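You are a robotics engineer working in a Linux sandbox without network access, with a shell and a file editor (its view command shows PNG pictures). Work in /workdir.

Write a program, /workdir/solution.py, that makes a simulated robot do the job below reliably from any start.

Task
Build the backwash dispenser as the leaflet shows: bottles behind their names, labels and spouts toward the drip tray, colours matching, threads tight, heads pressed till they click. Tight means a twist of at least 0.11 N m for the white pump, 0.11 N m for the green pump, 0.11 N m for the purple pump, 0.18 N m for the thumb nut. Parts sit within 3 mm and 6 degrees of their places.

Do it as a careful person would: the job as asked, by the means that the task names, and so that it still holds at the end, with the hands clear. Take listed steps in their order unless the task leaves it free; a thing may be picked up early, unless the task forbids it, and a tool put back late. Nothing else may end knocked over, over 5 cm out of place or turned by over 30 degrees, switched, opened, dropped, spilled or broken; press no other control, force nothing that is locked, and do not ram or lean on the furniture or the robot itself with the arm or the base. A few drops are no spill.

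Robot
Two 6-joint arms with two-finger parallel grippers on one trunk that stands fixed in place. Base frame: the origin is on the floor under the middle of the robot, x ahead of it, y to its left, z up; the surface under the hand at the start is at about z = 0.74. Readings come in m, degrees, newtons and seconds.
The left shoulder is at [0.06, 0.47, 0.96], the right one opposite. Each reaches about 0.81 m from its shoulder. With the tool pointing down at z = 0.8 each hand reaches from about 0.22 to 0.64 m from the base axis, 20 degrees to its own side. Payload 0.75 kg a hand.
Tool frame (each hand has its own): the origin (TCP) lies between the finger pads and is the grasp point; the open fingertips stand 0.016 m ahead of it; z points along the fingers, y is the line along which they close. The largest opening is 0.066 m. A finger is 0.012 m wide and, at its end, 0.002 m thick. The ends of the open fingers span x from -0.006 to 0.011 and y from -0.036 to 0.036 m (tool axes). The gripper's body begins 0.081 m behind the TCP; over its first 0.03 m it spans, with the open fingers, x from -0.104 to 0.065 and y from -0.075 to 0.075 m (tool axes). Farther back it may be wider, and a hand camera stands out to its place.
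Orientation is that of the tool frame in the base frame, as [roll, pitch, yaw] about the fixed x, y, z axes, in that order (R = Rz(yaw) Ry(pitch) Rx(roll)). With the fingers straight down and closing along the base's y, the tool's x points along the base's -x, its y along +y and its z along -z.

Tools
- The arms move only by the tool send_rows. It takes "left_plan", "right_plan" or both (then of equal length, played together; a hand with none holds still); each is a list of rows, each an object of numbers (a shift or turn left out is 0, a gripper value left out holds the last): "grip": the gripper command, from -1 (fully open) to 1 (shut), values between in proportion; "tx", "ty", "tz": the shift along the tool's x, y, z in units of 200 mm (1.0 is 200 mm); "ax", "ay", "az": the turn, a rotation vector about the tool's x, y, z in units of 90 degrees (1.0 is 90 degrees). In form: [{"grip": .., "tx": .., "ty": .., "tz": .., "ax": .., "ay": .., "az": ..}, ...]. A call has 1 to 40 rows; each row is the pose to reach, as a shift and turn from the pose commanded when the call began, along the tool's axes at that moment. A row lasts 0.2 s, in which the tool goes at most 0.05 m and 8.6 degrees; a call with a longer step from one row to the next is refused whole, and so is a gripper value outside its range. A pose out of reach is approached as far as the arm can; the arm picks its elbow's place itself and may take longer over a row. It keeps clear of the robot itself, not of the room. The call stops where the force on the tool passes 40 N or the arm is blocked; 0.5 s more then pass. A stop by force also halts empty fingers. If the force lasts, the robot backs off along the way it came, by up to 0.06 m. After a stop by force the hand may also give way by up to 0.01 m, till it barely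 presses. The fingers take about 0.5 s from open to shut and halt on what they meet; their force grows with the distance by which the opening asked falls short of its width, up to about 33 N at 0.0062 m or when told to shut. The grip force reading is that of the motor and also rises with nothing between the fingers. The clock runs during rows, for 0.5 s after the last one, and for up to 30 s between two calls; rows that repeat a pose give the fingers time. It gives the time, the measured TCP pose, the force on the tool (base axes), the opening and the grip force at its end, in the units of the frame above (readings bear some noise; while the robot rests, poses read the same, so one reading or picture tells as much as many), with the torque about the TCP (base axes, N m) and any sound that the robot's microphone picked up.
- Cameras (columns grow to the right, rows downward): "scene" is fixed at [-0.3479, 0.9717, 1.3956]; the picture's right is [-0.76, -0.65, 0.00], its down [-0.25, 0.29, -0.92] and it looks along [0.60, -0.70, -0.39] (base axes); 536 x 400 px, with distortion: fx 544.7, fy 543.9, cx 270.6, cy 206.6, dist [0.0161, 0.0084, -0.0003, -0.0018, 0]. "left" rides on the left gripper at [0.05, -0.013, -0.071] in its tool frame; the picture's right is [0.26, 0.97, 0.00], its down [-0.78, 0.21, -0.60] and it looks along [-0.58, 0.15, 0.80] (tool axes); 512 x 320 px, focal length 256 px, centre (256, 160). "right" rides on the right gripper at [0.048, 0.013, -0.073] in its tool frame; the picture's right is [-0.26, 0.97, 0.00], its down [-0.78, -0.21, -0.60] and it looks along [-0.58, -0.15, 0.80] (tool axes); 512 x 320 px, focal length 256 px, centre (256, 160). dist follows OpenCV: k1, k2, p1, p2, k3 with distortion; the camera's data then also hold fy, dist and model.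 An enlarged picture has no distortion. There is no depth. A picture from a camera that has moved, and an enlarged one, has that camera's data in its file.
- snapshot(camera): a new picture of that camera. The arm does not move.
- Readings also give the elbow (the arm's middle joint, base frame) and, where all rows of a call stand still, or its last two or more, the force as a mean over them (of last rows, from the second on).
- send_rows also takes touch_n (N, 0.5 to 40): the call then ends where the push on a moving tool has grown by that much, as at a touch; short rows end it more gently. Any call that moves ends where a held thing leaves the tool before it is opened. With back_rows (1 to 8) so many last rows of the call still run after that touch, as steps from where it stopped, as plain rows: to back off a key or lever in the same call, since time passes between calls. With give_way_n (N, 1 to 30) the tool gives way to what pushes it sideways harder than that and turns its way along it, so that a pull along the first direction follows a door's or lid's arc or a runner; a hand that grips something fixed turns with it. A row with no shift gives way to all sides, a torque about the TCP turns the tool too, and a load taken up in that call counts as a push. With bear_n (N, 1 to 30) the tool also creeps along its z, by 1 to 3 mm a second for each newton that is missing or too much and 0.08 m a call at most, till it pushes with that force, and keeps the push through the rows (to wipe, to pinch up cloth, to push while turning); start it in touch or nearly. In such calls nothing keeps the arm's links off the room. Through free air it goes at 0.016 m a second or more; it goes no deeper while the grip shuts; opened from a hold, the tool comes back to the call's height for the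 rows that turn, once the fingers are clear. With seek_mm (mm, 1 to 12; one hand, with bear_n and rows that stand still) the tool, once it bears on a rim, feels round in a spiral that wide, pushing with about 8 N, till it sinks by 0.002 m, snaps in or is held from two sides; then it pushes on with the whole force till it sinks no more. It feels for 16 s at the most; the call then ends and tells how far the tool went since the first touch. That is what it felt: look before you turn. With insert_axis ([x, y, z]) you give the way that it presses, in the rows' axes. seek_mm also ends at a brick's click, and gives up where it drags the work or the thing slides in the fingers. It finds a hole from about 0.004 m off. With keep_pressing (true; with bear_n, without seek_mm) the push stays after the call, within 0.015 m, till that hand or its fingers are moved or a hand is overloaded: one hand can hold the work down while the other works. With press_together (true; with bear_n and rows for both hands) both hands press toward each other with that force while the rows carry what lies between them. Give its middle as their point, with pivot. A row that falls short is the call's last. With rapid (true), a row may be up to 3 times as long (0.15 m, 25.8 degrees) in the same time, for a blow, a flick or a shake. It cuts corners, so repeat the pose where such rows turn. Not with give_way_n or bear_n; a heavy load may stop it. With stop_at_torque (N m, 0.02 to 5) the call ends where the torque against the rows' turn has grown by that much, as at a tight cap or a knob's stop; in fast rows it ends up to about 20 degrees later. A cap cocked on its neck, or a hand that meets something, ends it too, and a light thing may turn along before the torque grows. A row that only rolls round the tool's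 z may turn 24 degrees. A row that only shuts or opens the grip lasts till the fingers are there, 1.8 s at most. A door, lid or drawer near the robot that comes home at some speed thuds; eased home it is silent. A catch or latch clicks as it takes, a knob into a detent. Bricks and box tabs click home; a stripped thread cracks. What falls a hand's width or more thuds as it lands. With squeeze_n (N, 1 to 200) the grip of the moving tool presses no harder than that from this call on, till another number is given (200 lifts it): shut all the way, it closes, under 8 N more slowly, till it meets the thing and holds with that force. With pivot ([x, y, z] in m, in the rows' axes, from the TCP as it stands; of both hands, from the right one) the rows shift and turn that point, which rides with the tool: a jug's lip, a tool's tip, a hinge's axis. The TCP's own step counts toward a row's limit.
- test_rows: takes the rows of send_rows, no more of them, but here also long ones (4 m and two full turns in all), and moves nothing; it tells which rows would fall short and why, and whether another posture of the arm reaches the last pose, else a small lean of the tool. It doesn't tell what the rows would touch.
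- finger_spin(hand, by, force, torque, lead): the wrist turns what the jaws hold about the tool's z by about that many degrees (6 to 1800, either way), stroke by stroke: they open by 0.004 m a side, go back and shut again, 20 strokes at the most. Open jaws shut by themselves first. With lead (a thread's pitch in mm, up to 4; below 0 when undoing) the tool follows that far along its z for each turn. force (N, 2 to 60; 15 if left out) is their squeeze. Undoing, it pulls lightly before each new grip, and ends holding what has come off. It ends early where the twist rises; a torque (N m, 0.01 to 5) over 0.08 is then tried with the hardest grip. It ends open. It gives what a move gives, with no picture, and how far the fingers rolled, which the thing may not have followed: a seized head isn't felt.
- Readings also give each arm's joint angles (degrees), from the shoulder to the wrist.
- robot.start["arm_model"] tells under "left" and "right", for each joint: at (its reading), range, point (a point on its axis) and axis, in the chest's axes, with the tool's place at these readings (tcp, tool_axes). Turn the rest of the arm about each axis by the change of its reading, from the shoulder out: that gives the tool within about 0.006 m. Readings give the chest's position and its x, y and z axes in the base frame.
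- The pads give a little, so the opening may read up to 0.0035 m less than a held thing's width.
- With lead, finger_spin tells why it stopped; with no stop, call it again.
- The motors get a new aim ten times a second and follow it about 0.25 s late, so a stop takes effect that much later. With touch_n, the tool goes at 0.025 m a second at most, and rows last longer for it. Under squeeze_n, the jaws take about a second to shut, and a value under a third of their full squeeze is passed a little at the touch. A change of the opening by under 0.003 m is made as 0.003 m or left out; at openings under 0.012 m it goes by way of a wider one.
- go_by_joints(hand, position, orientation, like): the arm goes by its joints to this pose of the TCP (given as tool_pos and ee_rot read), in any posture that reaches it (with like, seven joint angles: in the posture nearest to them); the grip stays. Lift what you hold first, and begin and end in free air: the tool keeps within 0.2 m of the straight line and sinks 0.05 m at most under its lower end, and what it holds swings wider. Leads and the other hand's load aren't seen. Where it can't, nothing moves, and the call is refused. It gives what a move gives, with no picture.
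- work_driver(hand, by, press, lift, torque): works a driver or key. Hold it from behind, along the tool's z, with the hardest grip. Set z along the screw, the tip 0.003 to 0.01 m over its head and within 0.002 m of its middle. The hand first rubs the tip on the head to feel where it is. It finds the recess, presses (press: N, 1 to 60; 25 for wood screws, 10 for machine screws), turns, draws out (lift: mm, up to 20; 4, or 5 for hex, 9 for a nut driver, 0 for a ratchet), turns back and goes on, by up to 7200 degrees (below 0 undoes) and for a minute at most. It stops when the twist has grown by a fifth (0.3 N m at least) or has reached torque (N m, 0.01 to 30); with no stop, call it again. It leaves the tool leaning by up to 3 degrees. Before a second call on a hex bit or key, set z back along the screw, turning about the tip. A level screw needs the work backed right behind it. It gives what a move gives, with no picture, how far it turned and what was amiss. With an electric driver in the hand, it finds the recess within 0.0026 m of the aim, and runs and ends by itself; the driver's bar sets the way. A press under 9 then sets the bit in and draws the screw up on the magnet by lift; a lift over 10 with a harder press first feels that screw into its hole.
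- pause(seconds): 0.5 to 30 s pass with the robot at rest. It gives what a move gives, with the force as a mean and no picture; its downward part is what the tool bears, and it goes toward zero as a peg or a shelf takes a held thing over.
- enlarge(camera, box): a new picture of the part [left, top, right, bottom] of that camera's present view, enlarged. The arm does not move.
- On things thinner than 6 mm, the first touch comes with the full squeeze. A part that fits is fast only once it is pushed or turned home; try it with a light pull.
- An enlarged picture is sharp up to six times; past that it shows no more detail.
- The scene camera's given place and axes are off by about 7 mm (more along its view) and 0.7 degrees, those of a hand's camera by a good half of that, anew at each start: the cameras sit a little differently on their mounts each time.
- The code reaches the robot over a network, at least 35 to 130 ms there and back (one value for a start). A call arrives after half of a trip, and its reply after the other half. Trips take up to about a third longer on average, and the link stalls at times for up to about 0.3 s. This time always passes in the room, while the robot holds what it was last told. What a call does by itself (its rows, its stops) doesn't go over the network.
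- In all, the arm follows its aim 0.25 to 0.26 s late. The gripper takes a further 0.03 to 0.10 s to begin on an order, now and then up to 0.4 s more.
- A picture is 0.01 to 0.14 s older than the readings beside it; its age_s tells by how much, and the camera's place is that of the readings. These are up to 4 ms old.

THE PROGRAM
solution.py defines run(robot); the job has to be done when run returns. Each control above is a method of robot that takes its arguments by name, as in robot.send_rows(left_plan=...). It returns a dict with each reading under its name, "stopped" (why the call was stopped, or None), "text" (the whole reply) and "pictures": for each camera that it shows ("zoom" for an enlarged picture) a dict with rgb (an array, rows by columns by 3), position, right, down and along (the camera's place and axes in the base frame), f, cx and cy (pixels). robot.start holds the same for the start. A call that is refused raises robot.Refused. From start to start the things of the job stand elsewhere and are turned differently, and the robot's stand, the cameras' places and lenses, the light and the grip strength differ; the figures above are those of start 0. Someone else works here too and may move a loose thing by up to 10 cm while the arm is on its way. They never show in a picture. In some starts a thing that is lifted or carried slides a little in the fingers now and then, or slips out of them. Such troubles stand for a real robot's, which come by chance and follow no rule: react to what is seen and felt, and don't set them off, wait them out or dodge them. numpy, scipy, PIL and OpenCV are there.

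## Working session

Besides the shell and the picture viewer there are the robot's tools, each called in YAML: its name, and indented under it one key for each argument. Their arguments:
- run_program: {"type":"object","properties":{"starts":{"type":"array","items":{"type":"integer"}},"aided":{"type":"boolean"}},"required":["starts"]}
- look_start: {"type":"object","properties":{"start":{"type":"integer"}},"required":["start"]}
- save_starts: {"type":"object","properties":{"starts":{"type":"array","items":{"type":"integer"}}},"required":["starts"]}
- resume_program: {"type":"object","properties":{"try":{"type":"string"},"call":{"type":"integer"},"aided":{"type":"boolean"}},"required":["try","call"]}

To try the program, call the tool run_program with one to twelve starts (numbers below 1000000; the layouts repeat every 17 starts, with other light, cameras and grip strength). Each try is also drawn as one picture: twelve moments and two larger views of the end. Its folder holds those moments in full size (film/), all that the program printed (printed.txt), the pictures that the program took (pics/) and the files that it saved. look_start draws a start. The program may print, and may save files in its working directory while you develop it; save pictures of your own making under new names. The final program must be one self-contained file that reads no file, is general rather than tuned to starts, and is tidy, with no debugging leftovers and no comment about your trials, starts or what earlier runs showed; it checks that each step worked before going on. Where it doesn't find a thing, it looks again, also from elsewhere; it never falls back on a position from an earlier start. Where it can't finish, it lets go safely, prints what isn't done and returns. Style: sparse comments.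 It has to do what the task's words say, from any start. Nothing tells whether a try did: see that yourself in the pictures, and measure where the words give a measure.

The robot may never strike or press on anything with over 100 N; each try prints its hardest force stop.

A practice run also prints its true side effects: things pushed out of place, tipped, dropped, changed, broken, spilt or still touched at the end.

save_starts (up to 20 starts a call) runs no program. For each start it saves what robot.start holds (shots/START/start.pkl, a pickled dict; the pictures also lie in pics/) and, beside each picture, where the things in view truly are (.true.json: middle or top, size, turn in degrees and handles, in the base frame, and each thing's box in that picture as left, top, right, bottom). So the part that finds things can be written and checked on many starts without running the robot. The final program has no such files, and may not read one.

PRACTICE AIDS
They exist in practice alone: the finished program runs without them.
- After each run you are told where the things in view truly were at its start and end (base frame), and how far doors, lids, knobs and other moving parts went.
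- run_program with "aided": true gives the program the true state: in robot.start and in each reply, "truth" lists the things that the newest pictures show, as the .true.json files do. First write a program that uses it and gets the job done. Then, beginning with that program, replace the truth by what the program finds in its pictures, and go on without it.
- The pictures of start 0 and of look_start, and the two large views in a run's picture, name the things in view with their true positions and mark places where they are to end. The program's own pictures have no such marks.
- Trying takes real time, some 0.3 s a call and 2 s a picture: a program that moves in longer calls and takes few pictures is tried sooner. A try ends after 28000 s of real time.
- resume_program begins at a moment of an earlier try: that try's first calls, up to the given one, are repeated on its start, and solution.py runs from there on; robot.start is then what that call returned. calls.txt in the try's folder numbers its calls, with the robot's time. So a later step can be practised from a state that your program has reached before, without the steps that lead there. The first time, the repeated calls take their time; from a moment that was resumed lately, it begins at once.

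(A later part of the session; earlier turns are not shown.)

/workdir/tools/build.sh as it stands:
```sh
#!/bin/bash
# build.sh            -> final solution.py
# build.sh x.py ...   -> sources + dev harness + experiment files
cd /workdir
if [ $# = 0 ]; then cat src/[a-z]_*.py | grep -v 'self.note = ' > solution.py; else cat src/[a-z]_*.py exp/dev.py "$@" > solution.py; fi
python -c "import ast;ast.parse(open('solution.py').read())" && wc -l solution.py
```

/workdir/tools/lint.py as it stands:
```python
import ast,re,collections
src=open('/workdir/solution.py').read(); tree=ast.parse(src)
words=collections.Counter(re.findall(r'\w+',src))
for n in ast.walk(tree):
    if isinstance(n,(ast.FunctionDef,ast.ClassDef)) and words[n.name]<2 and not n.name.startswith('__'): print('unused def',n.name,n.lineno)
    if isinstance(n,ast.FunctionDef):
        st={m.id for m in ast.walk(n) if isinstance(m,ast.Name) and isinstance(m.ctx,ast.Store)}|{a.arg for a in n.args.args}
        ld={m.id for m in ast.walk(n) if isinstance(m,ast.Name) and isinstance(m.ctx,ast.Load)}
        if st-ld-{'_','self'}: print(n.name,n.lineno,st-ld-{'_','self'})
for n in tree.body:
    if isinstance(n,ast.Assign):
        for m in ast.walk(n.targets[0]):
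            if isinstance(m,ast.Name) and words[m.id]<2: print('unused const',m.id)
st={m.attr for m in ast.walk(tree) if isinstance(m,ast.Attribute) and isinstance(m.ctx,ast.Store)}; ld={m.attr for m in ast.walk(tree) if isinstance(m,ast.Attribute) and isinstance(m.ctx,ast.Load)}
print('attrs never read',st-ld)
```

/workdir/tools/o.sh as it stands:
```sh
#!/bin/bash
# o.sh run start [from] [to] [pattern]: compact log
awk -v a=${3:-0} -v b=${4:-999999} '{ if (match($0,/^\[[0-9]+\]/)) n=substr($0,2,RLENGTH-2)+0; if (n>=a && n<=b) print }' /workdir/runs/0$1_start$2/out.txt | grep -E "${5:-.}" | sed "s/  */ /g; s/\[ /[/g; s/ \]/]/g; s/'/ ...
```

run_program:
  starts: [220,224,236,239,240,243,244,247]
  aided: true

```text
start 220: the program ran to its end; ended at 686 s after 502 calls; force stops 0; side effects: none; picture: runs/052_start220/film.png
truly, at the start (base frame, m): shampoo refill bottle middle [0.347, 0.208, 0.802], turned -76.0 degrees; conditioner refill bottle middle [0.438, 0.409, 0.802], turned 89.0 degrees; toner refill bottle middle [0.446, 0.221, 0.802], turned 128.0 degrees; locking bar middle [0.582, 0.355, 0.758], turned -91.0 degrees; drip tray middle [0.341, -0.14, 0.749], turned -101.0 degrees; drip grid middle [0.362, 0.411, 0.755], turned -94.0 degrees; white pump middle [0.354, -0.334, 0.752], turned -7.0 degrees; white pump head middle [0.51, -0.348, 0.749], turned -125.0 degrees; green pump middle [0.688, -0.222, 0.752], turned -71.0 degrees; green pump head middle [0.561, -0.465, 0.749], turned -68.0 degrees; purple pump middle [0.468, -0.465, 0.753], turned -3.0 degrees; purple pump head middle [0.475, -0.265, 0.749], turned -65.0 degrees; thumb nut middle [0.396, 0.03, 0.748], turned -4.0 degrees; thumb nut middle [0.375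, -0.494, 0.748], turned -66.0 degrees; dispenser stand middle [0.523, 0.013, 0.804], turned -90.0 degrees; pump holder middle [0.601, -0.302, 0.796], turned -92.0 degrees
truly, at the end (base frame, m): shampoo refill bottle middle [0.347, 0.208, 0.802], turned -76.0 degrees; conditioner refill bottle middle [0.438, 0.409, 0.802], turned 89.0 degrees; toner refill bottle middle [0.446, 0.221, 0.802], turned 128.0 degrees; locking bar middle [0.582, 0.355, 0.758], turned -91.0 degrees; drip tray middle [0.498, 0.012, 0.761], turned -90.0 degrees; drip grid middle [0.499, 0.011, 0.771], turned -89.0 degrees; white pump middle [0.354, -0.334, 0.752], turned -7.0 degrees; white pump head middle [0.51, -0.348, 0.749], turned -125.0 degrees; green pump middle [0.688, -0.222, 0.752], turned -71.0 degrees; green pump head middle [0.561, -0.465, 0.749], turned -68.0 degrees; purple pump middle [0.468, -0.465, 0.753], turned -3.0 degrees; purple pump head middle [0.475, -0.265, 0.749], turned -65.0 degrees; thumb nut middle [0.38, 0.028, 0.748], turned 16.0 degrees; thumb nut middle [0.375, -0.494, 0.748], turned -66.0 degrees

start 224: the program ran to its end; ended at 477 s after 355 calls; force stops 0; side effects: none; picture: runs/052_start224/film.png
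truly, at the start (base frame, m): shampoo refill bottle middle [0.472, 0.312, 0.802], turned -81.0 degrees; conditioner refill bottle middle [0.392, 0.343, 0.802], turned 121.0 degrees; toner refill bottle middle [0.409, 0.141, 0.802], turned -81.0 degrees; locking bar middle [0.576, 0.283, 0.758], turned -97.0 degrees; drip tray middle [0.391, -0.148, 0.749], turned -92.0 degrees; drip grid middle [0.285, -0.088, 0.755], turned 85.0 degrees; white pump middle [0.601, -0.5, 0.752], turned 1.0 degrees; white pump head middle [0.342, -0.295, 0.749], turned -98.0 degrees; green pump middle [0.339, -0.456, 0.752], turned -64.0 degrees; green pump head middle [0.465, -0.398, 0.749], turned -89.0 degrees; purple pump middle [0.276, -0.436, 0.755], turned 69.0 degrees; purple pump head middle [0.459, -0.288, 0.749], turned 60.0 degrees; thumb nut middle [0.269, -0.384, 0.748], turned -100.0 degrees; thumb nut middle [0.528, -0.492, 0.748], turned 112.0 degrees; pump holder middle [0.57, -0.333, 0.796], turned -93.0 degrees; dispenser stand middle [0.529, -0.031, 0.804], turned -93.0 degrees
truly, at the end (base frame, m): shampoo refill bottle middle [0.472, 0.312, 0.802], turned -81.0 degrees; conditioner refill bottle middle [0.392, 0.343, 0.802], turned 121.0 degrees; toner refill bottle middle [0.409, 0.141, 0.802], turned -81.0 degrees; locking bar middle [0.576, 0.283, 0.758], turned -97.0 degrees; drip tray middle [0.504, -0.03, 0.761], turned -93.0 degrees; drip grid middle [0.505, -0.031, 0.771], turned 87.0 degrees; white pump middle [0.601, -0.5, 0.752], turned 1.0 degrees; white pump head middle [0.342, -0.295, 0.749], turned -98.0 degrees; green pump middle [0.339, -0.456, 0.752], turned -64.0 degrees; green pump head middle [0.465, -0.398, 0.749], turned -89.0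 degrees; purple pump middle [0.276, -0.436, 0.755], turned 69.0 degrees; purple pump head middle [0.459, -0.288, 0.749], turned 60.0 degrees; thumb nut middle [0.269, -0.384, 0.748], turned -100.0 degrees; thumb nut middle [0.528, -0.492, 0.748], turned 112.0 degrees; pump holder middle [0.57, -0.333, 0.796], turned -93.0 degrees

start 236: the program ran to its end; ended at 705 s after 499 calls; force stops 0; side effects: none; picture: runs/052_start236/film.png
truly, at the start (base frame, m): shampoo refill bottle middle [0.579, 0.346, 0.802], turned -178.0 degrees; conditioner refill bottle middle [0.429, 0.375, 0.802], turned -92.0 degrees; toner refill bottle middle [0.556, 0.233, 0.802], turned -98.0 degrees; locking bar middle [0.664, 0.34, 0.758], turned -95.0 degrees; drip tray middle [0.354, -0.126, 0.749], turned 65.0 degrees; drip grid middle [0.354, 0.179, 0.755], turned -116.0 degrees; white pump middle [0.248, -0.345, 0.755], turned 91.0 degrees; white pump head middle [0.433, -0.292, 0.749], turned -64.0 degrees; green pump middle [0.67, -0.33, 0.755], turned -8.0 degrees; green pump head middle [0.422, -0.379, 0.749], turned -82.0 degrees; purple pump middle [0.379, -0.171, 0.767], turned -146.0 degrees; purple pump head middle [0.467, -0.201, 0.749], turned 103.0 degrees; thumb nut middle [0.513, -0.461, 0.748], turned -4.0 degrees; thumb nut middle [0.651, -0.29, 0.748], turned -179.0 degrees; pump holder middle [0.556, -0.315, 0.796], turned -86.0 degrees; dispenser stand middle [0.525, 0.007, 0.804], turned -95.0 degrees
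truly, at the end (base frame, m): shampoo refill bottle middle [0.579, 0.346, 0.802], turned -178.0 degrees; conditioner refill bottle middle [0.429, 0.375, 0.802], turned -92.0 degrees; toner refill bottle middle [0.556, 0.233, 0.802], turned -98.0 degrees; locking bar middle [0.664, 0.34, 0.758], turned -95.0 degrees; drip tray middle [0.5, 0.01, 0.761], turned 85.0 degrees; drip grid middle [0.5, 0.011, 0.771], turned -95.0 degrees; white pump middle [0.248, -0.345, 0.755], turned 91.0 degrees; white pump head middle [0.433, -0.292, 0.749], turned -64.0 degrees; green pump middle [0.67, -0.33, 0.755], turned -8.0 degrees; green pump head middle [0.422, -0.379, 0.749], turned -82.0 degrees; purple pump middle [0.348, -0.463, 0.752], turned -76.0 degrees; purple pump head middle [0.467, -0.201, 0.749], turned 103.0 degrees; thumb nut middle [0.513, -0.461, 0.748], turned -4.0 degrees; thumb nut middle [0.651, -0.29, 0.748], turned -179.0 degrees; pump holder middle [0.556, -0.315, 0.796], turned -86.0 degrees

start 239: the program ran to its end; ended at 719 s after 541 calls; force stops 0; side effects: none; picture: runs/052_start239/film.png
truly, at the start (base frame, m): shampoo refill bottle middle [0.517, 0.447, 0.802], turned -103.0 degrees; conditioner refill bottle middle [0.425, 0.418, 0.802], turned -135.0 degrees; toner refill bottle middle [0.468, 0.328, 0.802], turned -51.0 degrees; locking bar middle [0.606, 0.432, 0.758], turned -86.0 degrees; drip tray middle [0.444, -0.038, 0.749], turned -86.0 degrees; drip grid middle [0.394, 0.212, 0.755], turned -84.0 degrees; white pump middle [0.421, -0.258, 0.752], turned -41.0 degrees; white pump head middle [0.587, -0.234, 0.749], turned -75.0 degrees; green pump middle [0.442, 0.061, 0.761], turned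 -6.0 degrees; green pump head middle [0.568, -0.397, 0.749], turned 81.0 degrees; purple pump middle [0.741, -0.227, 0.759], turned -81.0 degrees; purple pump head middle [0.596, -0.179, 0.749], turned -99.0 degrees; thumb nut middle [0.469, -0.178, 0.748], turned 158.0 degrees; thumb nut middle [0.47, -0.368, 0.748], turned -144.0 degrees; dispenser stand middle [0.588, 0.102, 0.804], turned -88.0 degrees; pump holder middle [0.702, -0.184, 0.796], turned -86.0 degrees
truly, at the end (base frame, m): shampoo refill bottle middle [0.517, 0.447, 0.802], turned -103.0 degrees; conditioner refill bottle middle [0.425, 0.418, 0.802], turned -135.0 degrees; toner refill bottle middle [0.468, 0.328, 0.802], turned -51.0 degrees; locking bar middle [0.606, 0.432, 0.758], turned -86.0 degrees; drip tray middle [0.564, 0.102, 0.761], turned -88.0 degrees; drip grid middle [0.564, 0.102, 0.771], turned -88.0 degrees; white pump middle [0.421, -0.258, 0.752], turned -41.0 degrees; white pump head middle [0.587, -0.234, 0.749], turned -75.0 degrees; green pump middle [0.46, 0.581, 0.755], turned -1.0 degrees; green pump head middle [0.568, -0.397, 0.749], turned 81.0 degrees; purple pump middle [0.741, -0.227, 0.759], turned -81.0 degrees; purple pump head middle [0.596, -0.179, 0.749], turned -99.0 degrees; thumb nut middle [0.469, -0.178, 0.748], turned 158.0 degrees; thumb nut middle [0.47, -0.368, 0.748], turned -144.0 degrees

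start 240: the program ran to its end; ended at 672 s after 473 calls; force stops 0; side effects: none; picture: runs/052_start240/film.png
truly, at the start (base frame, m): shampoo refill bottle middle [0.517, 0.334, 0.802], turned -85.0 degrees; conditioner refill bottle middle [0.525, 0.501, 0.802], turned -10.0 degrees; toner refill bottle middle [0.532, 0.232, 0.802], turned -130.0 degrees; locking bar middle [0.648, 0.342, 0.758], turned -93.0 degrees; drip tray middle [0.433, -0.097, 0.749], turned 82.0 degrees; drip grid middle [0.371, 0.336, 0.755], turned 88.0 degrees; white pump middle [0.41, -0.349, 0.752], turned 175.0 degrees; white pump head middle [0.497, -0.28, 0.749], turned -78.0 degrees; green pump middle [0.383, -0.25, 0.752], turned 148.0 degrees; green pump head middle [0.495, -0.416, 0.749], turned 27.0 degrees; purple pump middle [0.645, -0.273, 0.756], turned -93.0 degrees; purple pump head middle [0.533, -0.194, 0.749], turned 54.0 degrees; thumb nut middle [0.358, -0.361, 0.748], turned 86.0 degrees; thumb nut middle [0.345, -0.423, 0.748], turned 5.0 degrees; pump holder middle [0.613, -0.282, 0.796], turned -93.0 degrees; dispenser stand middle [0.574, 0.021, 0.804], turned -93.0 degrees
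truly, at the end (base frame, m): shampoo refill bottle middle [0.517, 0.334, 0.802], turned -85.0 degrees; conditioner refill bottle middle [0.525, 0.501, 0.802], turned -10.0 degrees; toner refill bottle middle [0.532, 0.232, 0.802], turned -130.0 degrees; locking bar middle [0.648, 0.342, 0.758], turned -93.0 degrees; drip tray middle [0.549, 0.022, 0.761], turned 87.0 degrees; drip grid middle [0.549, 0.021, 0.771], turned 87.0 degrees; white pump middle [0.41, -0.349, 0.752], turned 175.0 degrees; white pump head middle [0.497, -0.28, 0.749], turned -78.0 degrees; green pump middle [0.383, -0.25, 0.752], turned 148.0 degrees; green pump head middle [0.495, -0.416, 0.749], turned 27.0 degrees; purple pump middle [0.645, -0.273, 0.756], turned -93.0 degrees; purple pump head middle [0.533, -0.194, 0.749], turned 54.0 degrees; thumb nut middle [0.358, -0.361, 0.748], turned 86.0 degrees; thumb nut middle [0.345, -0.423, 0.748], turned 5.0 degrees

start 243: the program ran to its end; ended at 929 s after 690 calls; force stops 0; side effects: none; picture: runs/052_start243/film.png
truly, at the start (base frame, m): shampoo refill bottle middle [0.489, 0.361, 0.802], turned -104.0 degrees; conditioner refill bottle middle [0.412, 0.49, 0.802], turned -46.0 degrees; toner refill bottle middle [0.504, 0.281, 0.802], turned -77.0 degrees; locking bar middle [0.627, 0.368, 0.758], turned -90.0 degrees; drip tray middle [0.339, -0.11, 0.749], turned -80.0 degrees; drip grid middle [0.346, 0.184, 0.755], turned -99.0 degrees; white pump middle [0.656, -0.515, 0.755], turned -65.0 degrees; white pump head middle [0.414, -0.29, 0.749], turned -56.0 degrees; green pump middle [0.645, 0.09, 0.755], turned 112.0 degrees; green pump head middle [0.485, -0.429, 0.749], turned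 4.0 degrees; purple pump middle [0.408, -0.001, 0.755], turned 93.0 degrees; purple pump head middle [0.553, -0.152, 0.749], turned -85.0 degrees; thumb nut middle [0.42, -0.209, 0.748], turned -56.0 degrees; thumb nut middle [0.364, -0.398, 0.748], turned 87.0 degrees; dispenser stand middle [0.537, 0.038, 0.804], turned -88.0 degrees; pump holder middle [0.627, -0.303, 0.796], turned -83.0 degrees
truly, at the end (base frame, m): shampoo refill bottle middle [0.489, 0.361, 0.802], turned -104.0 degrees; conditioner refill bottle middle [0.412, 0.49, 0.802], turned -46.0 degrees; toner refill bottle middle [0.504, 0.281, 0.802], turned -77.0 degrees; locking bar middle [0.627, 0.368, 0.758], turned -90.0 degrees; drip tray middle [0.494, 0.036, 0.761], turned -90.0 degrees; drip grid middle [0.494, 0.036, 0.771], turned -90.0 degrees; white pump middle [0.656, -0.515, 0.755], turned -65.0 degrees; white pump head middle [0.414, -0.29, 0.749], turned -56.0 degrees; green pump middle [0.431, 0.404, 0.755], turned 53.0 degrees; green pump head middle [0.485, -0.429, 0.749], turned 4.0 degrees; purple pump middle [0.495, -0.265, 0.755], turned 106.0 degrees; purple pump head middle [0.553, -0.152, 0.749], turned -85.0 degrees; thumb nut middle [0.42, -0.209, 0.748], turned -56.0 degrees; thumb nut middle [0.364, -0.398, 0.748], turned 87.0 degrees

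start 244: the program ran to its end; ended at 642 s after 571 calls; force stops 0; side effects: none; picture: runs/052_start244/film.png
truly, at the start (base frame, m): shampoo refill bottle middle [0.397, 0.31, 0.802], turned -16.0 degrees; conditioner refill bottle middle [0.382, 0.476, 0.802], turned -67.0 degrees; toner refill bottle middle [0.386, 0.165, 0.802], turned -58.0 degrees; locking bar middle [0.523, 0.305, 0.758], turned -93.0 degrees; drip tray middle [0.302, -0.173, 0.749], turned -93.0 degrees; drip grid middle [0.277, 0.076, 0.755], turned 101.0 degrees; white pump middle [0.704, -0.206, 0.752], turned 103.0 degrees; white pump head middle [0.412, -0.359, 0.749], turned -86.0 degrees; green pump middle [0.533, -0.29, 0.759], turned 87.0 degrees; green pump head middle [0.409, -0.41, 0.749], turned -90.0 degrees; purple pump middle [0.331, -0.396, 0.755], turned 116.0 degrees; purple pump head middle [0.386, -0.288, 0.749], turned -25.0 degrees; thumb nut middle [0.284, -0.423, 0.748], turned 30.0 degrees; thumb nut middle [0.368, -0.081, 0.748], turned 38.0 degrees; dispenser stand middle [0.484, -0.035, 0.804], turned -89.0 degrees; bar rest middle [0.523, 0.305, 0.747], turned -93.0 degrees
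truly, at the end (base frame, m): shampoo refill bottle middle [0.397, 0.31, 0.802], turned -16.0 degrees; conditioner refill bottle middle [0.382, 0.476, 0.802], turned -67.0 degrees; toner refill bottle middle [0.386, 0.165, 0.802], turned -58.0 degrees; locking bar middle [0.523, 0.305, 0.758], turned -93.0 degrees; drip tray middle [0.458, -0.036, 0.761], turned -89.0 degrees; drip grid middle [0.457, -0.036, 0.771], turned 91.0 degrees; white pump middle [0.704, -0.206, 0.752], turned 103.0 degrees; white pump head middle [0.412, -0.359, 0.749], turned -86.0 degrees; green pump middle [0.533, -0.29, 0.759], turned 87.0 degrees; green pump head middle [0.409, -0.41, 0.749], turned -90.0 degrees; purple pump middle [0.331, -0.396, 0.755], turned 116.0 degrees; purple pump head middle [0.386, -0.288, 0.749], turned -25.0 degrees; thumb nut middle [0.284, -0.423, 0.748], turned 30.0 degrees; thumb nut middle [0.368, -0.081, 0.748], turned 38.0 degrees; pump holder middle [0.497, -0.334, 0.796], turned -89.0 degrees; bar rest middle [0.523, 0.305, 0.747], turned -93.0 degrees

start 247: the program ran to its end; ended at 810 s after 638 calls; force stops 0; side effects: none; picture: runs/052_start247/film.png
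truly, at the start (base frame, m): shampoo refill bottle middle [0.483, 0.363, 0.802], turned -84.0 degrees; conditioner refill bottle middle [0.483, 0.546, 0.802], turned -23.0 degrees; toner refill bottle middle [0.48, 0.273, 0.802], turned -72.0 degrees; locking bar middle [0.614, 0.373, 0.758], turned -92.0 degrees; drip tray middle [0.367, -0.073, 0.749], turned -92.0 degrees; drip grid middle [0.377, 0.164, 0.755], turned -104.0 degrees; white pump middle [0.412, -0.337, 0.755], turned 114.0 degrees; white pump head middle [0.475, -0.251, 0.749], turned -77.0 degrees; green pump middle [0.294, -0.184, 0.749], turned -144.0 degrees; green pump head middle [0.475, -0.337, 0.749], turned 168.0 degrees; purple pump middle [0.63, -0.149, 0.759], turned 85.0 degrees; purple pump head middle [0.507, -0.153, 0.749], turned 84.0 degrees; thumb nut middle [0.372, -0.38, 0.748], turned 178.0 degrees; thumb nut middle [0.314, -0.406, 0.748], turned 28.0 degrees; pump holder middle [0.591, -0.251, 0.796], turned -92.0 degrees; dispenser stand middle [0.546, 0.051, 0.804], turned -92.0 degrees
truly, at the end (base frame, m): shampoo refill bottle middle [0.483, 0.363, 0.802], turned -84.0 degrees; conditioner refill bottle middle [0.483, 0.546, 0.802], turned -23.0 degrees; toner refill bottle middle [0.48, 0.273, 0.802], turned -72.0 degrees; locking bar middle [0.614, 0.373, 0.758], turned -92.0 degrees; drip tray middle [0.521, 0.052, 0.761], turned -92.0 degrees; drip grid middle [0.52, 0.052, 0.771], turned -92.0 degrees; white pump middle [0.412, -0.337, 0.755], turned 114.0 degrees; white pump head middle [0.475, -0.251, 0.749], turned -77.0 degrees; green pump middle [0.294, -0.184, 0.749], turned -144.0 degrees; green pump head middle [0.475, -0.337, 0.749], turned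 168.0 degrees; purple pump middle [0.63, -0.149, 0.759], turned 85.0 degrees; purple pump head middle [0.507, -0.153, 0.749], turned 84.0 degrees; thumb nut middle [0.372, -0.38, 0.748], turned 178.0 degrees; thumb nut middle [0.314, -0.406, 0.748], turned 28.0 degrees
```

```bash
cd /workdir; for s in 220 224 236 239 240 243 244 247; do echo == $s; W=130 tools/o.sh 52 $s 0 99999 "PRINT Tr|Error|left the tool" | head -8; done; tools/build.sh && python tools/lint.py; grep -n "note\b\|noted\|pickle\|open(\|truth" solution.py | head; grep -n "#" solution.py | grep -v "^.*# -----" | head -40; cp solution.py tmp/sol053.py
```

```text
== 220
[278] PRINT Trouble: the grid does not sit right.
[357] PRINT Trouble: the grid does not sit right.
== 224
[217] PRINT Trouble: the grid does not sit right.
== 236
[326] PRINT Trouble: the grid does not sit right.
[440] * send_rows stopped in row 8 (right hand): the held thing left the tool; the commanded pose is now the None
[440] PRINT Trouble: the grid slipped out.
== 239
[244] PRINT Trouble: the grid does not sit right.
[320] PRINT Trouble: the grid does not sit right.
== 240
[295] PRINT Trouble: the left arm cannot get there.
[368] PRINT Trouble: the tray is out of reach.
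[370] PRINT Trouble: the tray is out of reach.
== 243
[434] PRINT Trouble: the left arm cannot get there.
[434] PRINT Trouble: the left arm cannot get there.
== 244
[399] PRINT Trouble: the right arm cannot get there.
== 247
[272] PRINT Trouble: the grid does not sit right.
[537] PRINT Trouble: the tray does not go in.
2891 solution.py
aside 2159 {'Q'}
attrs never read set()
269:        self.eye = eye      # a camera that the body carries, and hides nothing from
302:# The stand's x points away from the robot, its y to the left. Labels and spouts face -x.
479:        self.faces = {0, 1, 2, 3}       # where a bottle's label may be
480:        self.fallen = False             # whether it may lie any way up, and on other things
795:PLAY = np.array([0.3, 0.7, 0.33, 0.07, 0.13, 0.22])     # degrees by which friction holds each joint back
796:SAG = np.array([0, -0.8, 0.35, 0, -0.55, 0])            # degrees by which weight does
797:STIFF = np.array([200, 220, 200, 200, 200, 20]) * DEG ** 2      # J per square degree
1106:PAD = 3.5       # mm from the TCP to the middle of the pads, along the tool's x
1107:LET_GO = 9      # mm by which the fingers open to let go
1108:TRUNK = 0.178, 0.95     # x and z of the robot's own crossbeam
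1109:STRIDE = np.array([1.5, 1.5, 2, 4, 4, 6])       # degrees of each joint that move the hand about as far
1110:MAKESHIFT = 2   # the cost of a grasp that only serves to fetch a pump
1163:        for azimuth, tilt in itertools.product(range(0, 360, 90), range(90, 271, 5)):      # only to drag it by its foot
1170:        out = [(G, width, gap, 5 * G[0, 1] ** 4) for G, width, gap, _ in out]       # fingers clear of the spout
1618:# For each kind: the tint of its bulk, that patch's height, least width and greatest distance from the middle (mm),
1619:# and the step and period of the turns to try.
2460:# How far over its seat a part meets the rim and is past it (mm), and how nearly square it has to be (degrees).
2464:# For threaded parts: height, width and depth of the grasp (mm), the squeeze to tighten with and the twist asked for.
2466:DRAG = 0.09     # N m that the joints' friction adds to a twist
2680:                # A stop would jolt the part backward, so firm strokes run on till the fingers slide.
2681:                # The twist felt at their end depends on where the knurl then is.
2698:MOST_TOW = 0.04, 12       # how far the stand may be drawn and turned
2828:                self.all('tray')[0].fallen = True       # it may have caught on the grid
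```

run_program:
  starts: [305,306,307,308,309,310,311,312,313,314]

```text
start 305: the program ran to its end; ended at 2108 s after 1388 calls; force stops 0; side effects: none; picture: runs/053_start305/film.png
truly, at the start (base frame, m): shampoo refill bottle middle [0.347, 0.208, 0.802], turned -76.0 degrees; conditioner refill bottle middle [0.438, 0.409, 0.802], turned 89.0 degrees; toner refill bottle middle [0.446, 0.221, 0.802], turned 128.0 degrees; locking bar middle [0.582, 0.355, 0.758], turned -91.0 degrees; drip tray middle [0.341, -0.14, 0.749], turned -101.0 degrees; drip grid middle [0.362, 0.411, 0.755], turned -94.0 degrees; white pump middle [0.354, -0.334, 0.752], turned -7.0 degrees; white pump head middle [0.51, -0.348, 0.749], turned -125.0 degrees; green pump middle [0.688, -0.222, 0.752], turned -71.0 degrees; green pump head middle [0.561, -0.465, 0.749], turned -68.0 degrees; purple pump middle [0.468, -0.465, 0.753], turned -4.0 degrees; purple pump head middle [0.475, -0.265, 0.749], turned -65.0 degrees; thumb nut middle [0.396, 0.03, 0.748], turned -4.0 degrees; thumb nut middle [0.375, -0.494, 0.748], turned -66.0 degrees; dispenser stand middle [0.523, 0.013, 0.804], turned -90.0 degrees; bar rest middle [0.582, 0.355, 0.747], turned -91.0 degrees
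truly, at the end (base frame, m): shampoo refill bottle middle [0.559, 0.083, 0.814], turned -91.0 degrees; conditioner refill bottle middle [0.559, 0.013, 0.814], turned -91.0 degrees; toner refill bottle middle [0.559, -0.057, 0.814], turned -91.0 degrees; locking bar middle [0.559, 0.013, 0.852], turned -89.0 degrees; drip tray middle [0.498, 0.012, 0.761], turned -90.0 degrees; drip grid middle [0.499, 0.011, 0.771], turned -90.0 degrees; white pump middle [0.559, 0.083, 0.833], turned 179.0 degrees; white pump head middle [0.542, 0.083, 0.901], turned -90.0 degrees; green pump middle [0.559, 0.013, 0.833], turned 18.0 degrees; green pump head middle [0.542, 0.013, 0.901], turned -89.0 degrees; purple pump middle [0.559, -0.057, 0.833], turned -171.0 degrees; purple pump head middle [0.543, -0.057, 0.901], turned -89.0 degrees; thumb nut middle [0.558, 0.141, 0.864], turned -16.0 degrees; thumb nut middle [0.56, -0.115, 0.864], turned -104.0 degrees

start 306: the program ran to its end; ended at 2782 s after 1727 calls; force stops 0; side effects: none; picture: runs/053_start306/film.png
truly, at the start (base frame, m): shampoo refill bottle middle [0.527, 0.346, 0.802], turned -87.0 degrees; conditioner refill bottle middle [0.449, 0.448, 0.802], turned 71.0 degrees; toner refill bottle middle [0.583, 0.26, 0.802], turned -82.0 degrees; locking bar middle [0.669, 0.354, 0.758], turned -84.0 degrees; drip tray middle [0.426, -0.145, 0.749], turned -87.0 degrees; drip grid middle [0.395, 0.218, 0.755], turned -103.0 degrees; white pump middle [0.452, -0.434, 0.755], turned 64.0 degrees; white pump head middle [0.572, -0.353, 0.749], turned -44.0 degrees; green pump middle [0.472, -0.069, 0.759], turned 120.0 degrees; green pump head middle [0.665, -0.503, 0.749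], turned -13.0 degrees; purple pump middle [0.394, -0.481, 0.755], turned 49.0 degrees; purple pump head middle [0.556, -0.277, 0.749], turned -96.0 degrees; thumb nut middle [0.386, -0.377, 0.748], turned -159.0 degrees; thumb nut middle [0.442, -0.318, 0.748], turned -112.0 degrees; pump holder middle [0.664, -0.303, 0.796], turned -87.0 degrees; dispenser stand middle [0.593, -0.007, 0.804], turned -87.0 degrees
truly, at the end (base frame, m): shampoo refill bottle middle [0.577, 0.078, 0.814], turned -74.0 degrees; conditioner refill bottle middle [0.596, 0.011, 0.814], turned -75.0 degrees; toner refill bottle middle [0.616, -0.057, 0.814], turned -75.0 degrees; locking bar middle [0.597, 0.01, 0.852], turned -74.0 degrees; drip tray middle [0.537, -0.006, 0.761], turned -74.0 degrees; drip grid middle [0.537, -0.006, 0.771], turned -74.0 degrees; white pump middle [0.577, 0.078, 0.833], turned 177.0 degrees; white pump head middle [0.561, 0.073, 0.901], turned -75.0 degrees; green pump middle [0.596, 0.011, 0.833], turned -166.0 degrees; green pump head middle [0.58, 0.006, 0.901], turned -74.0 degrees; purple pump middle [0.616, -0.057, 0.833], turned -175.0 degrees; purple pump head middle [0.6, -0.061, 0.901], turned -74.0 degrees; thumb nut middle [0.632, -0.112, 0.864], turned 139.0 degrees; thumb nut middle [0.56, 0.133, 0.864], turned -112.0 degrees
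Trouble: the grid slipped out.

start 307: the program ran to its end; ended at 2616 s after 1710 calls; force stops 0; side effects: none; picture: runs/053_start307/film.png
truly, at the start (base frame, m): shampoo refill bottle middle [0.517, 0.447, 0.802], turned -103.0 degrees; conditioner refill bottle middle [0.425, 0.418, 0.802], turned -135.0 degrees; toner refill bottle middle [0.468, 0.328, 0.802], turned -51.0 degrees; locking bar middle [0.606, 0.432, 0.758], turned -86.0 degrees; drip tray middle [0.444, -0.038, 0.749], turned -86.0 degrees; drip grid middle [0.394, 0.212, 0.755], turned -84.0 degrees; white pump middle [0.421, -0.258, 0.752], turned -41.0 degrees; white pump head middle [0.587, -0.234, 0.749], turned -75.0 degrees; green pump middle [0.442, 0.061, 0.761], turned -6.0 degrees; green pump head middle [0.568, -0.397, 0.749], turned 81.0 degrees; purple pump middle [0.741, -0.227, 0.759], turned -81.0 degrees; purple pump head middle [0.596, -0.179, 0.749], turned -99.0 degrees; thumb nut middle [0.469, -0.178, 0.748], turned 158.0 degrees; thumb nut middle [0.47, -0.368, 0.748], turned -144.0 degrees; dispenser stand middle [0.588, 0.102, 0.804], turned -88.0 degrees
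truly, at the end (base frame, m): shampoo refill bottle middle [0.578, 0.175, 0.814], turned -83.0 degrees; conditioner refill bottle middle [0.588, 0.105, 0.814], turned -81.0 degrees; toner refill bottle middle [0.598, 0.036, 0.814], turned -83.0 degrees; locking bar middle [0.587, 0.104, 0.852], turned -81.0 degrees; drip tray middle [0.528, 0.096, 0.761], turned -81.0 degrees; drip grid middle [0.529, 0.095, 0.771], turned -81.0 degrees; white pump middle [0.578, 0.175, 0.833], turned -163.0 degrees; white pump head middle [0.561, 0.172, 0.901], turned -82.0 degrees; green pump middle [0.588, 0.105, 0.833], turned 117.0 degrees; green pump head middle [0.571, 0.102, 0.901], turned -82.0 degrees; purple pump middle [0.598, 0.036, 0.833], turned -163.0 degrees; purple pump head middle [0.582, 0.034, 0.901], turned -82.0 degrees; thumb nut middle [0.569, 0.232, 0.864], turned 146.0 degrees; thumb nut middle [0.607, -0.021, 0.864], turned -90.0 degrees
Trouble: the bar slipped out.

start 308: the program ran to its end; ended at 2441 s after 1569 calls; force stops 0; side effects: none; picture: runs/053_start308/film.png
truly, at the start (base frame, m): shampoo refill bottle middle [0.517, 0.334, 0.802], turned -85.0 degrees; conditioner refill bottle middle [0.524, 0.501, 0.802], turned -10.0 degrees; toner refill bottle middle [0.532, 0.232, 0.802], turned -130.0 degrees; locking bar middle [0.648, 0.342, 0.758], turned -93.0 degrees; drip tray middle [0.433, -0.097, 0.749], turned 82.0 degrees; drip grid middle [0.371, 0.337, 0.755], turned 88.0 degrees; white pump middle [0.41, -0.349, 0.752], turned 175.0 degrees; white pump head middle [0.497, -0.28, 0.749], turned -78.0 degrees; green pump middle [0.383, -0.25, 0.752], turned 148.0 degrees; green pump head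 middle [0.495, -0.416, 0.749], turned 27.0 degrees; purple pump middle [0.646, -0.273, 0.756], turned -93.0 degrees; purple pump head middle [0.533, -0.194, 0.749], turned 54.0 degrees; thumb nut middle [0.358, -0.361, 0.748], turned 86.0 degrees; thumb nut middle [0.345, -0.423, 0.748], turned 5.0 degrees; pump holder middle [0.613, -0.282, 0.796], turned -93.0 degrees; dispenser stand middle [0.574, 0.021, 0.804], turned -93.0 degrees
truly, at the end (base frame, m): shampoo refill bottle middle [0.567, 0.103, 0.814], turned -82.0 degrees; conditioner refill bottle middle [0.579, 0.034, 0.814], turned -82.0 degrees; toner refill bottle middle [0.59, -0.035, 0.814], turned -82.0 degrees; locking bar middle [0.579, 0.034, 0.852], turned -80.0 degrees; drip tray middle [0.519, 0.023, 0.761], turned 99.0 degrees; drip grid middle [0.519, 0.023, 0.771], turned 99.0 degrees; white pump middle [0.567, 0.103, 0.833], turned 178.0 degrees; white pump head middle [0.551, 0.1, 0.901], turned -81.0 degrees; green pump middle [0.579, 0.034, 0.833], turned -161.0 degrees; green pump head middle [0.562, 0.031, 0.901], turned -80.0 degrees; purple pump middle [0.59, -0.035, 0.833], turned -171.0 degrees; purple pump head middle [0.574, -0.038, 0.901], turned -80.0 degrees; thumb nut middle [0.6, -0.092, 0.864], turned 27.0 degrees; thumb nut middle [0.557, 0.16, 0.864], turned 39.0 degrees

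start 309: the program ran to its end; ended at 2092 s after 1402 calls; force stops 0; side effects: none; picture: runs/053_start309/film.png
truly, at the start (base frame, m): shampoo refill bottle middle [0.472, 0.312, 0.802], turned -81.0 degrees; conditioner refill bottle middle [0.392, 0.343, 0.802], turned 121.0 degrees; toner refill bottle middle [0.409, 0.141, 0.802], turned -81.0 degrees; locking bar middle [0.576, 0.283, 0.758], turned -97.0 degrees; drip tray middle [0.391, -0.148, 0.749], turned -92.0 degrees; drip grid middle [0.285, -0.088, 0.755], turned 85.0 degrees; white pump middle [0.601, -0.5, 0.752], turned 1.0 degrees; white pump head middle [0.342, -0.295, 0.749], turned -98.0 degrees; green pump middle [0.339, -0.456, 0.752], turned -64.0 degrees; green pump head middle [0.465, -0.398, 0.749], turned -89.0 degrees; purple pump middle [0.276, -0.436, 0.755], turned 69.0 degrees; purple pump head middle [0.459, -0.288, 0.749], turned 60.0 degrees; thumb nut middle [0.528, -0.492, 0.748], turned 112.0 degrees; pump holder middle [0.57, -0.333, 0.796], turned -93.0 degrees; dispenser stand middle [0.529, -0.031, 0.804], turned -93.0 degrees
truly, at the end (base frame, m): shampoo refill bottle middle [0.569, 0.037, 0.814], turned -94.0 degrees; conditioner refill bottle middle [0.565, -0.033, 0.814], turned -94.0 degrees; toner refill bottle middle [0.562, -0.103, 0.814], turned -95.0 degrees; locking bar middle [0.565, -0.032, 0.852], turned -93.0 degrees; drip tray middle [0.505, -0.029, 0.761], turned -93.0 degrees; drip grid middle [0.506, -0.03, 0.771], turned 87.0 degrees; white pump middle [0.569, 0.037, 0.833], turned -162.0 degrees; white pump head middle [0.552, 0.038, 0.901], turned -93.0 degrees; green pump middle [0.565, -0.033, 0.833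], turned -124.0 degrees; green pump head middle [0.549, -0.032, 0.901], turned -93.0 degrees; purple pump middle [0.562, -0.103, 0.833], turned 175.0 degrees; purple pump head middle [0.545, -0.102, 0.901], turned -93.0 degrees; thumb nut middle [0.572, 0.095, 0.864], turned -96.0 degrees; thumb nut middle [0.558, -0.161, 0.864], turned 90.0 degrees; pump holder middle [0.57, -0.333, 0.796], turned -93.0 degrees

start 310: the program ran to its end; ended at 2345 s after 1489 calls; force stops 0; side effects: none; picture: runs/053_start310/film.png
truly, at the start (base frame, m): shampoo refill bottle middle [0.488, 0.295, 0.802], turned -72.0 degrees; conditioner refill bottle middle [0.532, 0.426, 0.802], turned -13.0 degrees; toner refill bottle middle [0.492, 0.195, 0.802], turned -66.0 degrees; locking bar middle [0.621, 0.284, 0.758], turned -110.0 degrees; drip tray middle [0.356, -0.161, 0.749], turned -101.0 degrees; drip grid middle [0.384, 0.208, 0.755], turned -103.0 degrees; white pump middle [0.338, -0.335, 0.755], turned -57.0 degrees; white pump head middle [0.452, -0.354, 0.749], turned -101.0 degrees; green pump middle [0.613, -0.471, 0.752], turned 11.0 degrees; green pump head middle [0.428, -0.425, 0.749], turned -120.0 degrees; purple pump middle [0.648, -0.263, 0.755], turned -31.0 degrees; purple pump head middle [0.445, -0.246, 0.749], turned -105.0 degrees; thumb nut middle [0.685, -0.387, 0.748], turned -142.0 degrees; thumb nut middle [0.355, -0.508, 0.748], turned 88.0 degrees; pump holder middle [0.546, -0.321, 0.796], turned -101.0 degrees; dispenser stand middle [0.53, -0.026, 0.804], turned -96.0 degrees
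truly, at the end (base frame, m): shampoo refill bottle middle [0.573, 0.04, 0.814], turned -96.0 degrees; conditioner refill bottle middle [0.566, -0.029, 0.814], turned -97.0 degrees; toner refill bottle middle [0.559, -0.099, 0.814], turned -97.0 degrees; locking bar middle [0.566, -0.028, 0.852], turned -96.0 degrees; drip tray middle [0.505, -0.023, 0.761], turned -96.0 degrees; drip grid middle [0.505, -0.023, 0.771], turned -96.0 degrees; white pump middle [0.573, 0.04, 0.833], turned -166.0 degrees; white pump head middle [0.556, 0.042, 0.901], turned -96.0 degrees; green pump middle [0.566, -0.029, 0.833], turned -99.0 degrees; green pump head middle [0.55, -0.027, 0.901], turned -95.0 degrees; purple pump middle [0.559, -0.099, 0.833], turned 52.0 degrees; purple pump head middle [0.542, -0.097, 0.901], turned -95.0 degrees; thumb nut middle [0.579, 0.098, 0.864], turned -127.0 degrees; thumb nut middle [0.553, -0.156, 0.864], turned 158.0 degrees; pump holder middle [0.542, -0.321, 0.796], turned -102.0 degrees

start 311: the program ran to its end; ended at 5063 s after 2816 calls; force stops 0; side effects: none; picture: runs/053_start311/film.png
truly, at the start (base frame, m): shampoo refill bottle middle [0.489, 0.361, 0.802], turned -104.0 degrees; conditioner refill bottle middle [0.412, 0.49, 0.802], turned -46.0 degrees; toner refill bottle middle [0.504, 0.281, 0.802], turned -77.0 degrees; locking bar middle [0.627, 0.368, 0.758], turned -90.0 degrees; drip tray middle [0.339, -0.11, 0.749], turned -80.0 degrees; drip grid middle [0.346, 0.184, 0.755], turned -99.0 degrees; white pump middle [0.656, -0.515, 0.755], turned -65.0 degrees; white pump head middle [0.414, -0.29, 0.749], turned -56.0 degrees; green pump middle [0.645, 0.09, 0.755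], turned 112.0 degrees; green pump head middle [0.485, -0.429, 0.749], turned 4.0 degrees; purple pump middle [0.408, -0.001, 0.755], turned 93.0 degrees; purple pump head middle [0.553, -0.152, 0.749], turned -85.0 degrees; thumb nut middle [0.42, -0.209, 0.748], turned -56.0 degrees; thumb nut middle [0.364, -0.398, 0.748], turned 87.0 degrees; dispenser stand middle [0.537, 0.038, 0.804], turned -88.0 degrees; pump holder middle [0.627, -0.303, 0.796], turned -83.0 degrees
truly, at the end (base frame, m): shampoo refill bottle middle [0.548, -0.025, 0.814], turned -174.0 degrees; conditioner refill bottle middle [0.541, 0.043, 0.814], turned -84.0 degrees; toner refill bottle middle [0.532, 0.113, 0.814], turned -84.0 degrees; locking bar middle [0.541, 0.043, 0.852], turned -83.0 degrees; drip tray middle [0.479, 0.036, 0.761], turned -83.0 degrees; drip grid middle [0.479, 0.036, 0.771], turned -83.0 degrees; white pump middle [0.656, -0.515, 0.755], turned -65.0 degrees; white pump head middle [0.414, -0.29, 0.749], turned -56.0 degrees; green pump middle [0.541, 0.043, 0.833], turned 117.0 degrees; green pump head middle [0.485, -0.429, 0.749], turned 4.0 degrees; purple pump middle [0.548, -0.025, 0.833], turned 139.0 degrees; purple pump head middle [0.553, -0.152, 0.749], turned -85.0 degrees; thumb nut middle [0.525, 0.171, 0.864], turned -65.0 degrees; thumb nut middle [0.555, -0.083, 0.864], turned 136.0 degrees
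Trouble: the purple pump does not get tight.
Trouble: the purple pump does not get tight.
Trouble: the purple pump does not get tight.
Trouble: the purple pump does not get tight.
Trouble: the purple pump does not get tight.
Trouble: the purple pump does not get tight.
Trouble: the purple pump does not get tight.
Not done: tightening the purple pump, and the steps after it.

start 312: the program ran to its end; ended at 2343 s after 1518 calls; force stops 0; side effects: none; picture: runs/053_start312/film.png
truly, at the start (base frame, m): shampoo refill bottle middle [0.397, 0.31, 0.802], turned -16.0 degrees; conditioner refill bottle middle [0.382, 0.476, 0.802], turned -67.0 degrees; toner refill bottle middle [0.386, 0.165, 0.802], turned -58.0 degrees; locking bar middle [0.523, 0.305, 0.758], turned -93.0 degrees; drip tray middle [0.302, -0.173, 0.749], turned -93.0 degrees; drip grid middle [0.277, 0.076, 0.755], turned 101.0 degrees; white pump middle [0.704, -0.206, 0.752], turned 103.0 degrees; white pump head middle [0.412, -0.359, 0.749], turned -86.0 degrees; green pump middle [0.533, -0.289, 0.759], turned 87.0 degrees; green pump head middle [0.41, -0.41, 0.749], turned -90.0 degrees; purple pump middle [0.331, -0.396, 0.755], turned 116.0 degrees; purple pump head middle [0.386, -0.287, 0.749], turned -25.0 degrees; thumb nut middle [0.284, -0.423, 0.748], turned 30.0 degrees; thumb nut middle [0.368, -0.081, 0.748], turned 38.0 degrees; pump holder middle [0.497, -0.334, 0.796], turned -89.0 degrees; dispenser stand middle [0.484, -0.035, 0.804], turned -89.0 degrees
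truly, at the end (base frame, m): shampoo refill bottle middle [0.518, 0.036, 0.814], turned -90.0 degrees; conditioner refill bottle middle [0.519, -0.035, 0.814], turned -89.0 degrees; toner refill bottle middle [0.521, -0.104, 0.814], turned -90.0 degrees; locking bar middle [0.52, -0.035, 0.852], turned -89.0 degrees; drip tray middle [0.459, -0.036, 0.761], turned -89.0 degrees; drip grid middle [0.459, -0.035, 0.771], turned 91.0 degrees; white pump middle [0.518, 0.036, 0.833], turned -160.0 degrees; white pump head middle [0.501, 0.036, 0.901], turned -90.0 degrees; green pump middle [0.519, -0.035, 0.833], turned 170.0 degrees; green pump head middle [0.502, -0.036, 0.901], turned -87.0 degrees; purple pump middle [0.521, -0.104, 0.833], turned 169.0 degrees; purple pump head middle [0.505, -0.105, 0.901], turned -88.0 degrees; thumb nut middle [0.522, -0.162, 0.864], turned 143.0 degrees; thumb nut middle [0.516, 0.093, 0.864], turned 40.0 degrees; pump holder middle [0.497, -0.334, 0.796], turned -89.0 degrees; bar rest middle [0.523, 0.305, 0.747], turned -93.0 degrees

start 313: the program ran to its end; ended at 2220 s after 1392 calls; force stops 0; side effects: none; picture: runs/053_start313/film.png
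truly, at the start (base frame, m): shampoo refill bottle middle [0.472, 0.359, 0.802], turned -94.0 degrees; conditioner refill bottle middle [0.458, 0.473, 0.802], turned 22.0 degrees; toner refill bottle middle [0.5, 0.222, 0.802], turned 165.0 degrees; locking bar middle [0.594, 0.351, 0.758], turned -91.0 degrees; drip tray middle [0.351, -0.156, 0.749], turned -72.0 degrees; drip grid middle [0.358, 0.304, 0.755], turned -101.0 degrees; white pump middle [0.292, -0.336, 0.755], turned 98.0 degrees; white pump head middle [0.372, -0.308, 0.749], turned -72.0 degrees; green pump middle [0.294, -0.016, 0.751], turned -40.0 degrees; green pump head middle [0.406, -0.491, 0.749], turned 61.0 degrees; purple pump middle [0.695, -0.298, 0.752], turned -53.0 degrees; purple pump head middle [0.473, -0.268, 0.749], turned -26.0 degrees; thumb nut middle [0.375, -0.017, 0.748], turned 152.0 degrees; thumb nut middle [0.446, -0.412, 0.748], turned -159.0 degrees; dispenser stand middle [0.532, 0.004, 0.804], turned -91.0 degrees; pump holder middle [0.598, -0.318, 0.796], turned -90.0 degrees
truly, at the end (base frame, m): shampoo refill bottle middle [0.528, 0.077, 0.814], turned -86.0 degrees; conditioner refill bottle middle [0.533, 0.008, 0.814], turned -86.0 degrees; toner refill bottle middle [0.539, -0.062, 0.814], turned -87.0 degrees; locking bar middle [0.532, 0.008, 0.852], turned -85.0 degrees; drip tray middle [0.473, 0.002, 0.761], turned -85.0 degrees; drip grid middle [0.474, 0.001, 0.771], turned 95.0 degrees; white pump middle [0.528, 0.077, 0.833], turned -147.0 degrees; white pump head middle [0.511, 0.076, 0.901], turned -86.0 degrees; green pump middle [0.533, 0.008, 0.833], turned -106.0 degrees; green pump head middle [0.517, 0.006, 0.901], turned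 -85.0 degrees; purple pump middle [0.539, -0.062, 0.833], turned 64.0 degrees; purple pump head middle [0.522, -0.063, 0.901], turned -86.0 degrees; thumb nut middle [0.523, 0.135, 0.864], turned 151.0 degrees; thumb nut middle [0.544, -0.12, 0.864], turned -131.0 degrees; pump holder middle [0.596, -0.317, 0.796], turned -91.0 degrees

start 314: the program ran to its end; ended at 2388 s after 1589 calls; force stops 0; side effects: none; picture: runs/053_start314/film.png
truly, at the start (base frame, m): shampoo refill bottle middle [0.452, 0.376, 0.802], turned -66.0 degrees; conditioner refill bottle middle [0.421, 0.538, 0.802], turned 76.0 degrees; toner refill bottle middle [0.447, 0.287, 0.802], turned -64.0 degrees; locking bar middle [0.539, 0.395, 0.758], turned -78.0 degrees; drip tray middle [0.405, -0.057, 0.749], turned -61.0 degrees; drip grid middle [0.326, 0.384, 0.755], turned -65.0 degrees; white pump middle [0.422, -0.133, 0.762], turned -151.0 degrees; white pump head middle [0.553, -0.261, 0.749], turned -81.0 degrees; green pump middle [0.497, -0.377, 0.752], turned 156.0 degrees; green pump head middle [0.507, -0.326, 0.749], turned -83.0 degrees; purple pump middle [0.679, -0.058, 0.752], turned 52.0 degrees; purple pump head middle [0.464, -0.201, 0.749], turned -82.0 degrees; thumb nut middle [0.38, -0.293, 0.748], turned -72.0 degrees; thumb nut middle [0.437, -0.267, 0.748], turned 29.0 degrees; dispenser stand middle [0.545, 0.077, 0.804], turned -84.0 degrees; bar rest middle [0.539, 0.395, 0.747], turned -78.0 degrees
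truly, at the end (base frame, m): shampoo refill bottle middle [0.573, 0.15, 0.814], turned -85.0 degrees; conditioner refill bottle middle [0.581, 0.08, 0.814], turned -85.0 degrees; toner refill bottle middle [0.588, 0.011, 0.814], turned -85.0 degrees; locking bar middle [0.58, 0.081, 0.852], turned -84.0 degrees; drip tray middle [0.52, 0.073, 0.761], turned -84.0 degrees; drip grid middle [0.521, 0.073, 0.771], turned 96.0 degrees; white pump middle [0.573, 0.15, 0.833], turned -175.0 degrees; white pump head middle [0.557, 0.148, 0.901], turned -84.0 degrees; green pump middle [0.581, 0.08, 0.833], turned 169.0 degrees; green pump head middle [0.564, 0.079, 0.902], turned -85.0 degrees; purple pump middle [0.588, 0.011, 0.833], turned -164.0 degrees; purple pump head middle [0.572, 0.009, 0.901], turned -84.0 degrees; thumb nut middle [0.594, -0.047, 0.864], turned -25.0 degrees; thumb nut middle [0.567, 0.208, 0.864], turned 18.0 degrees; bar rest middle [0.539, 0.395, 0.747], turned -78.0 degrees
```

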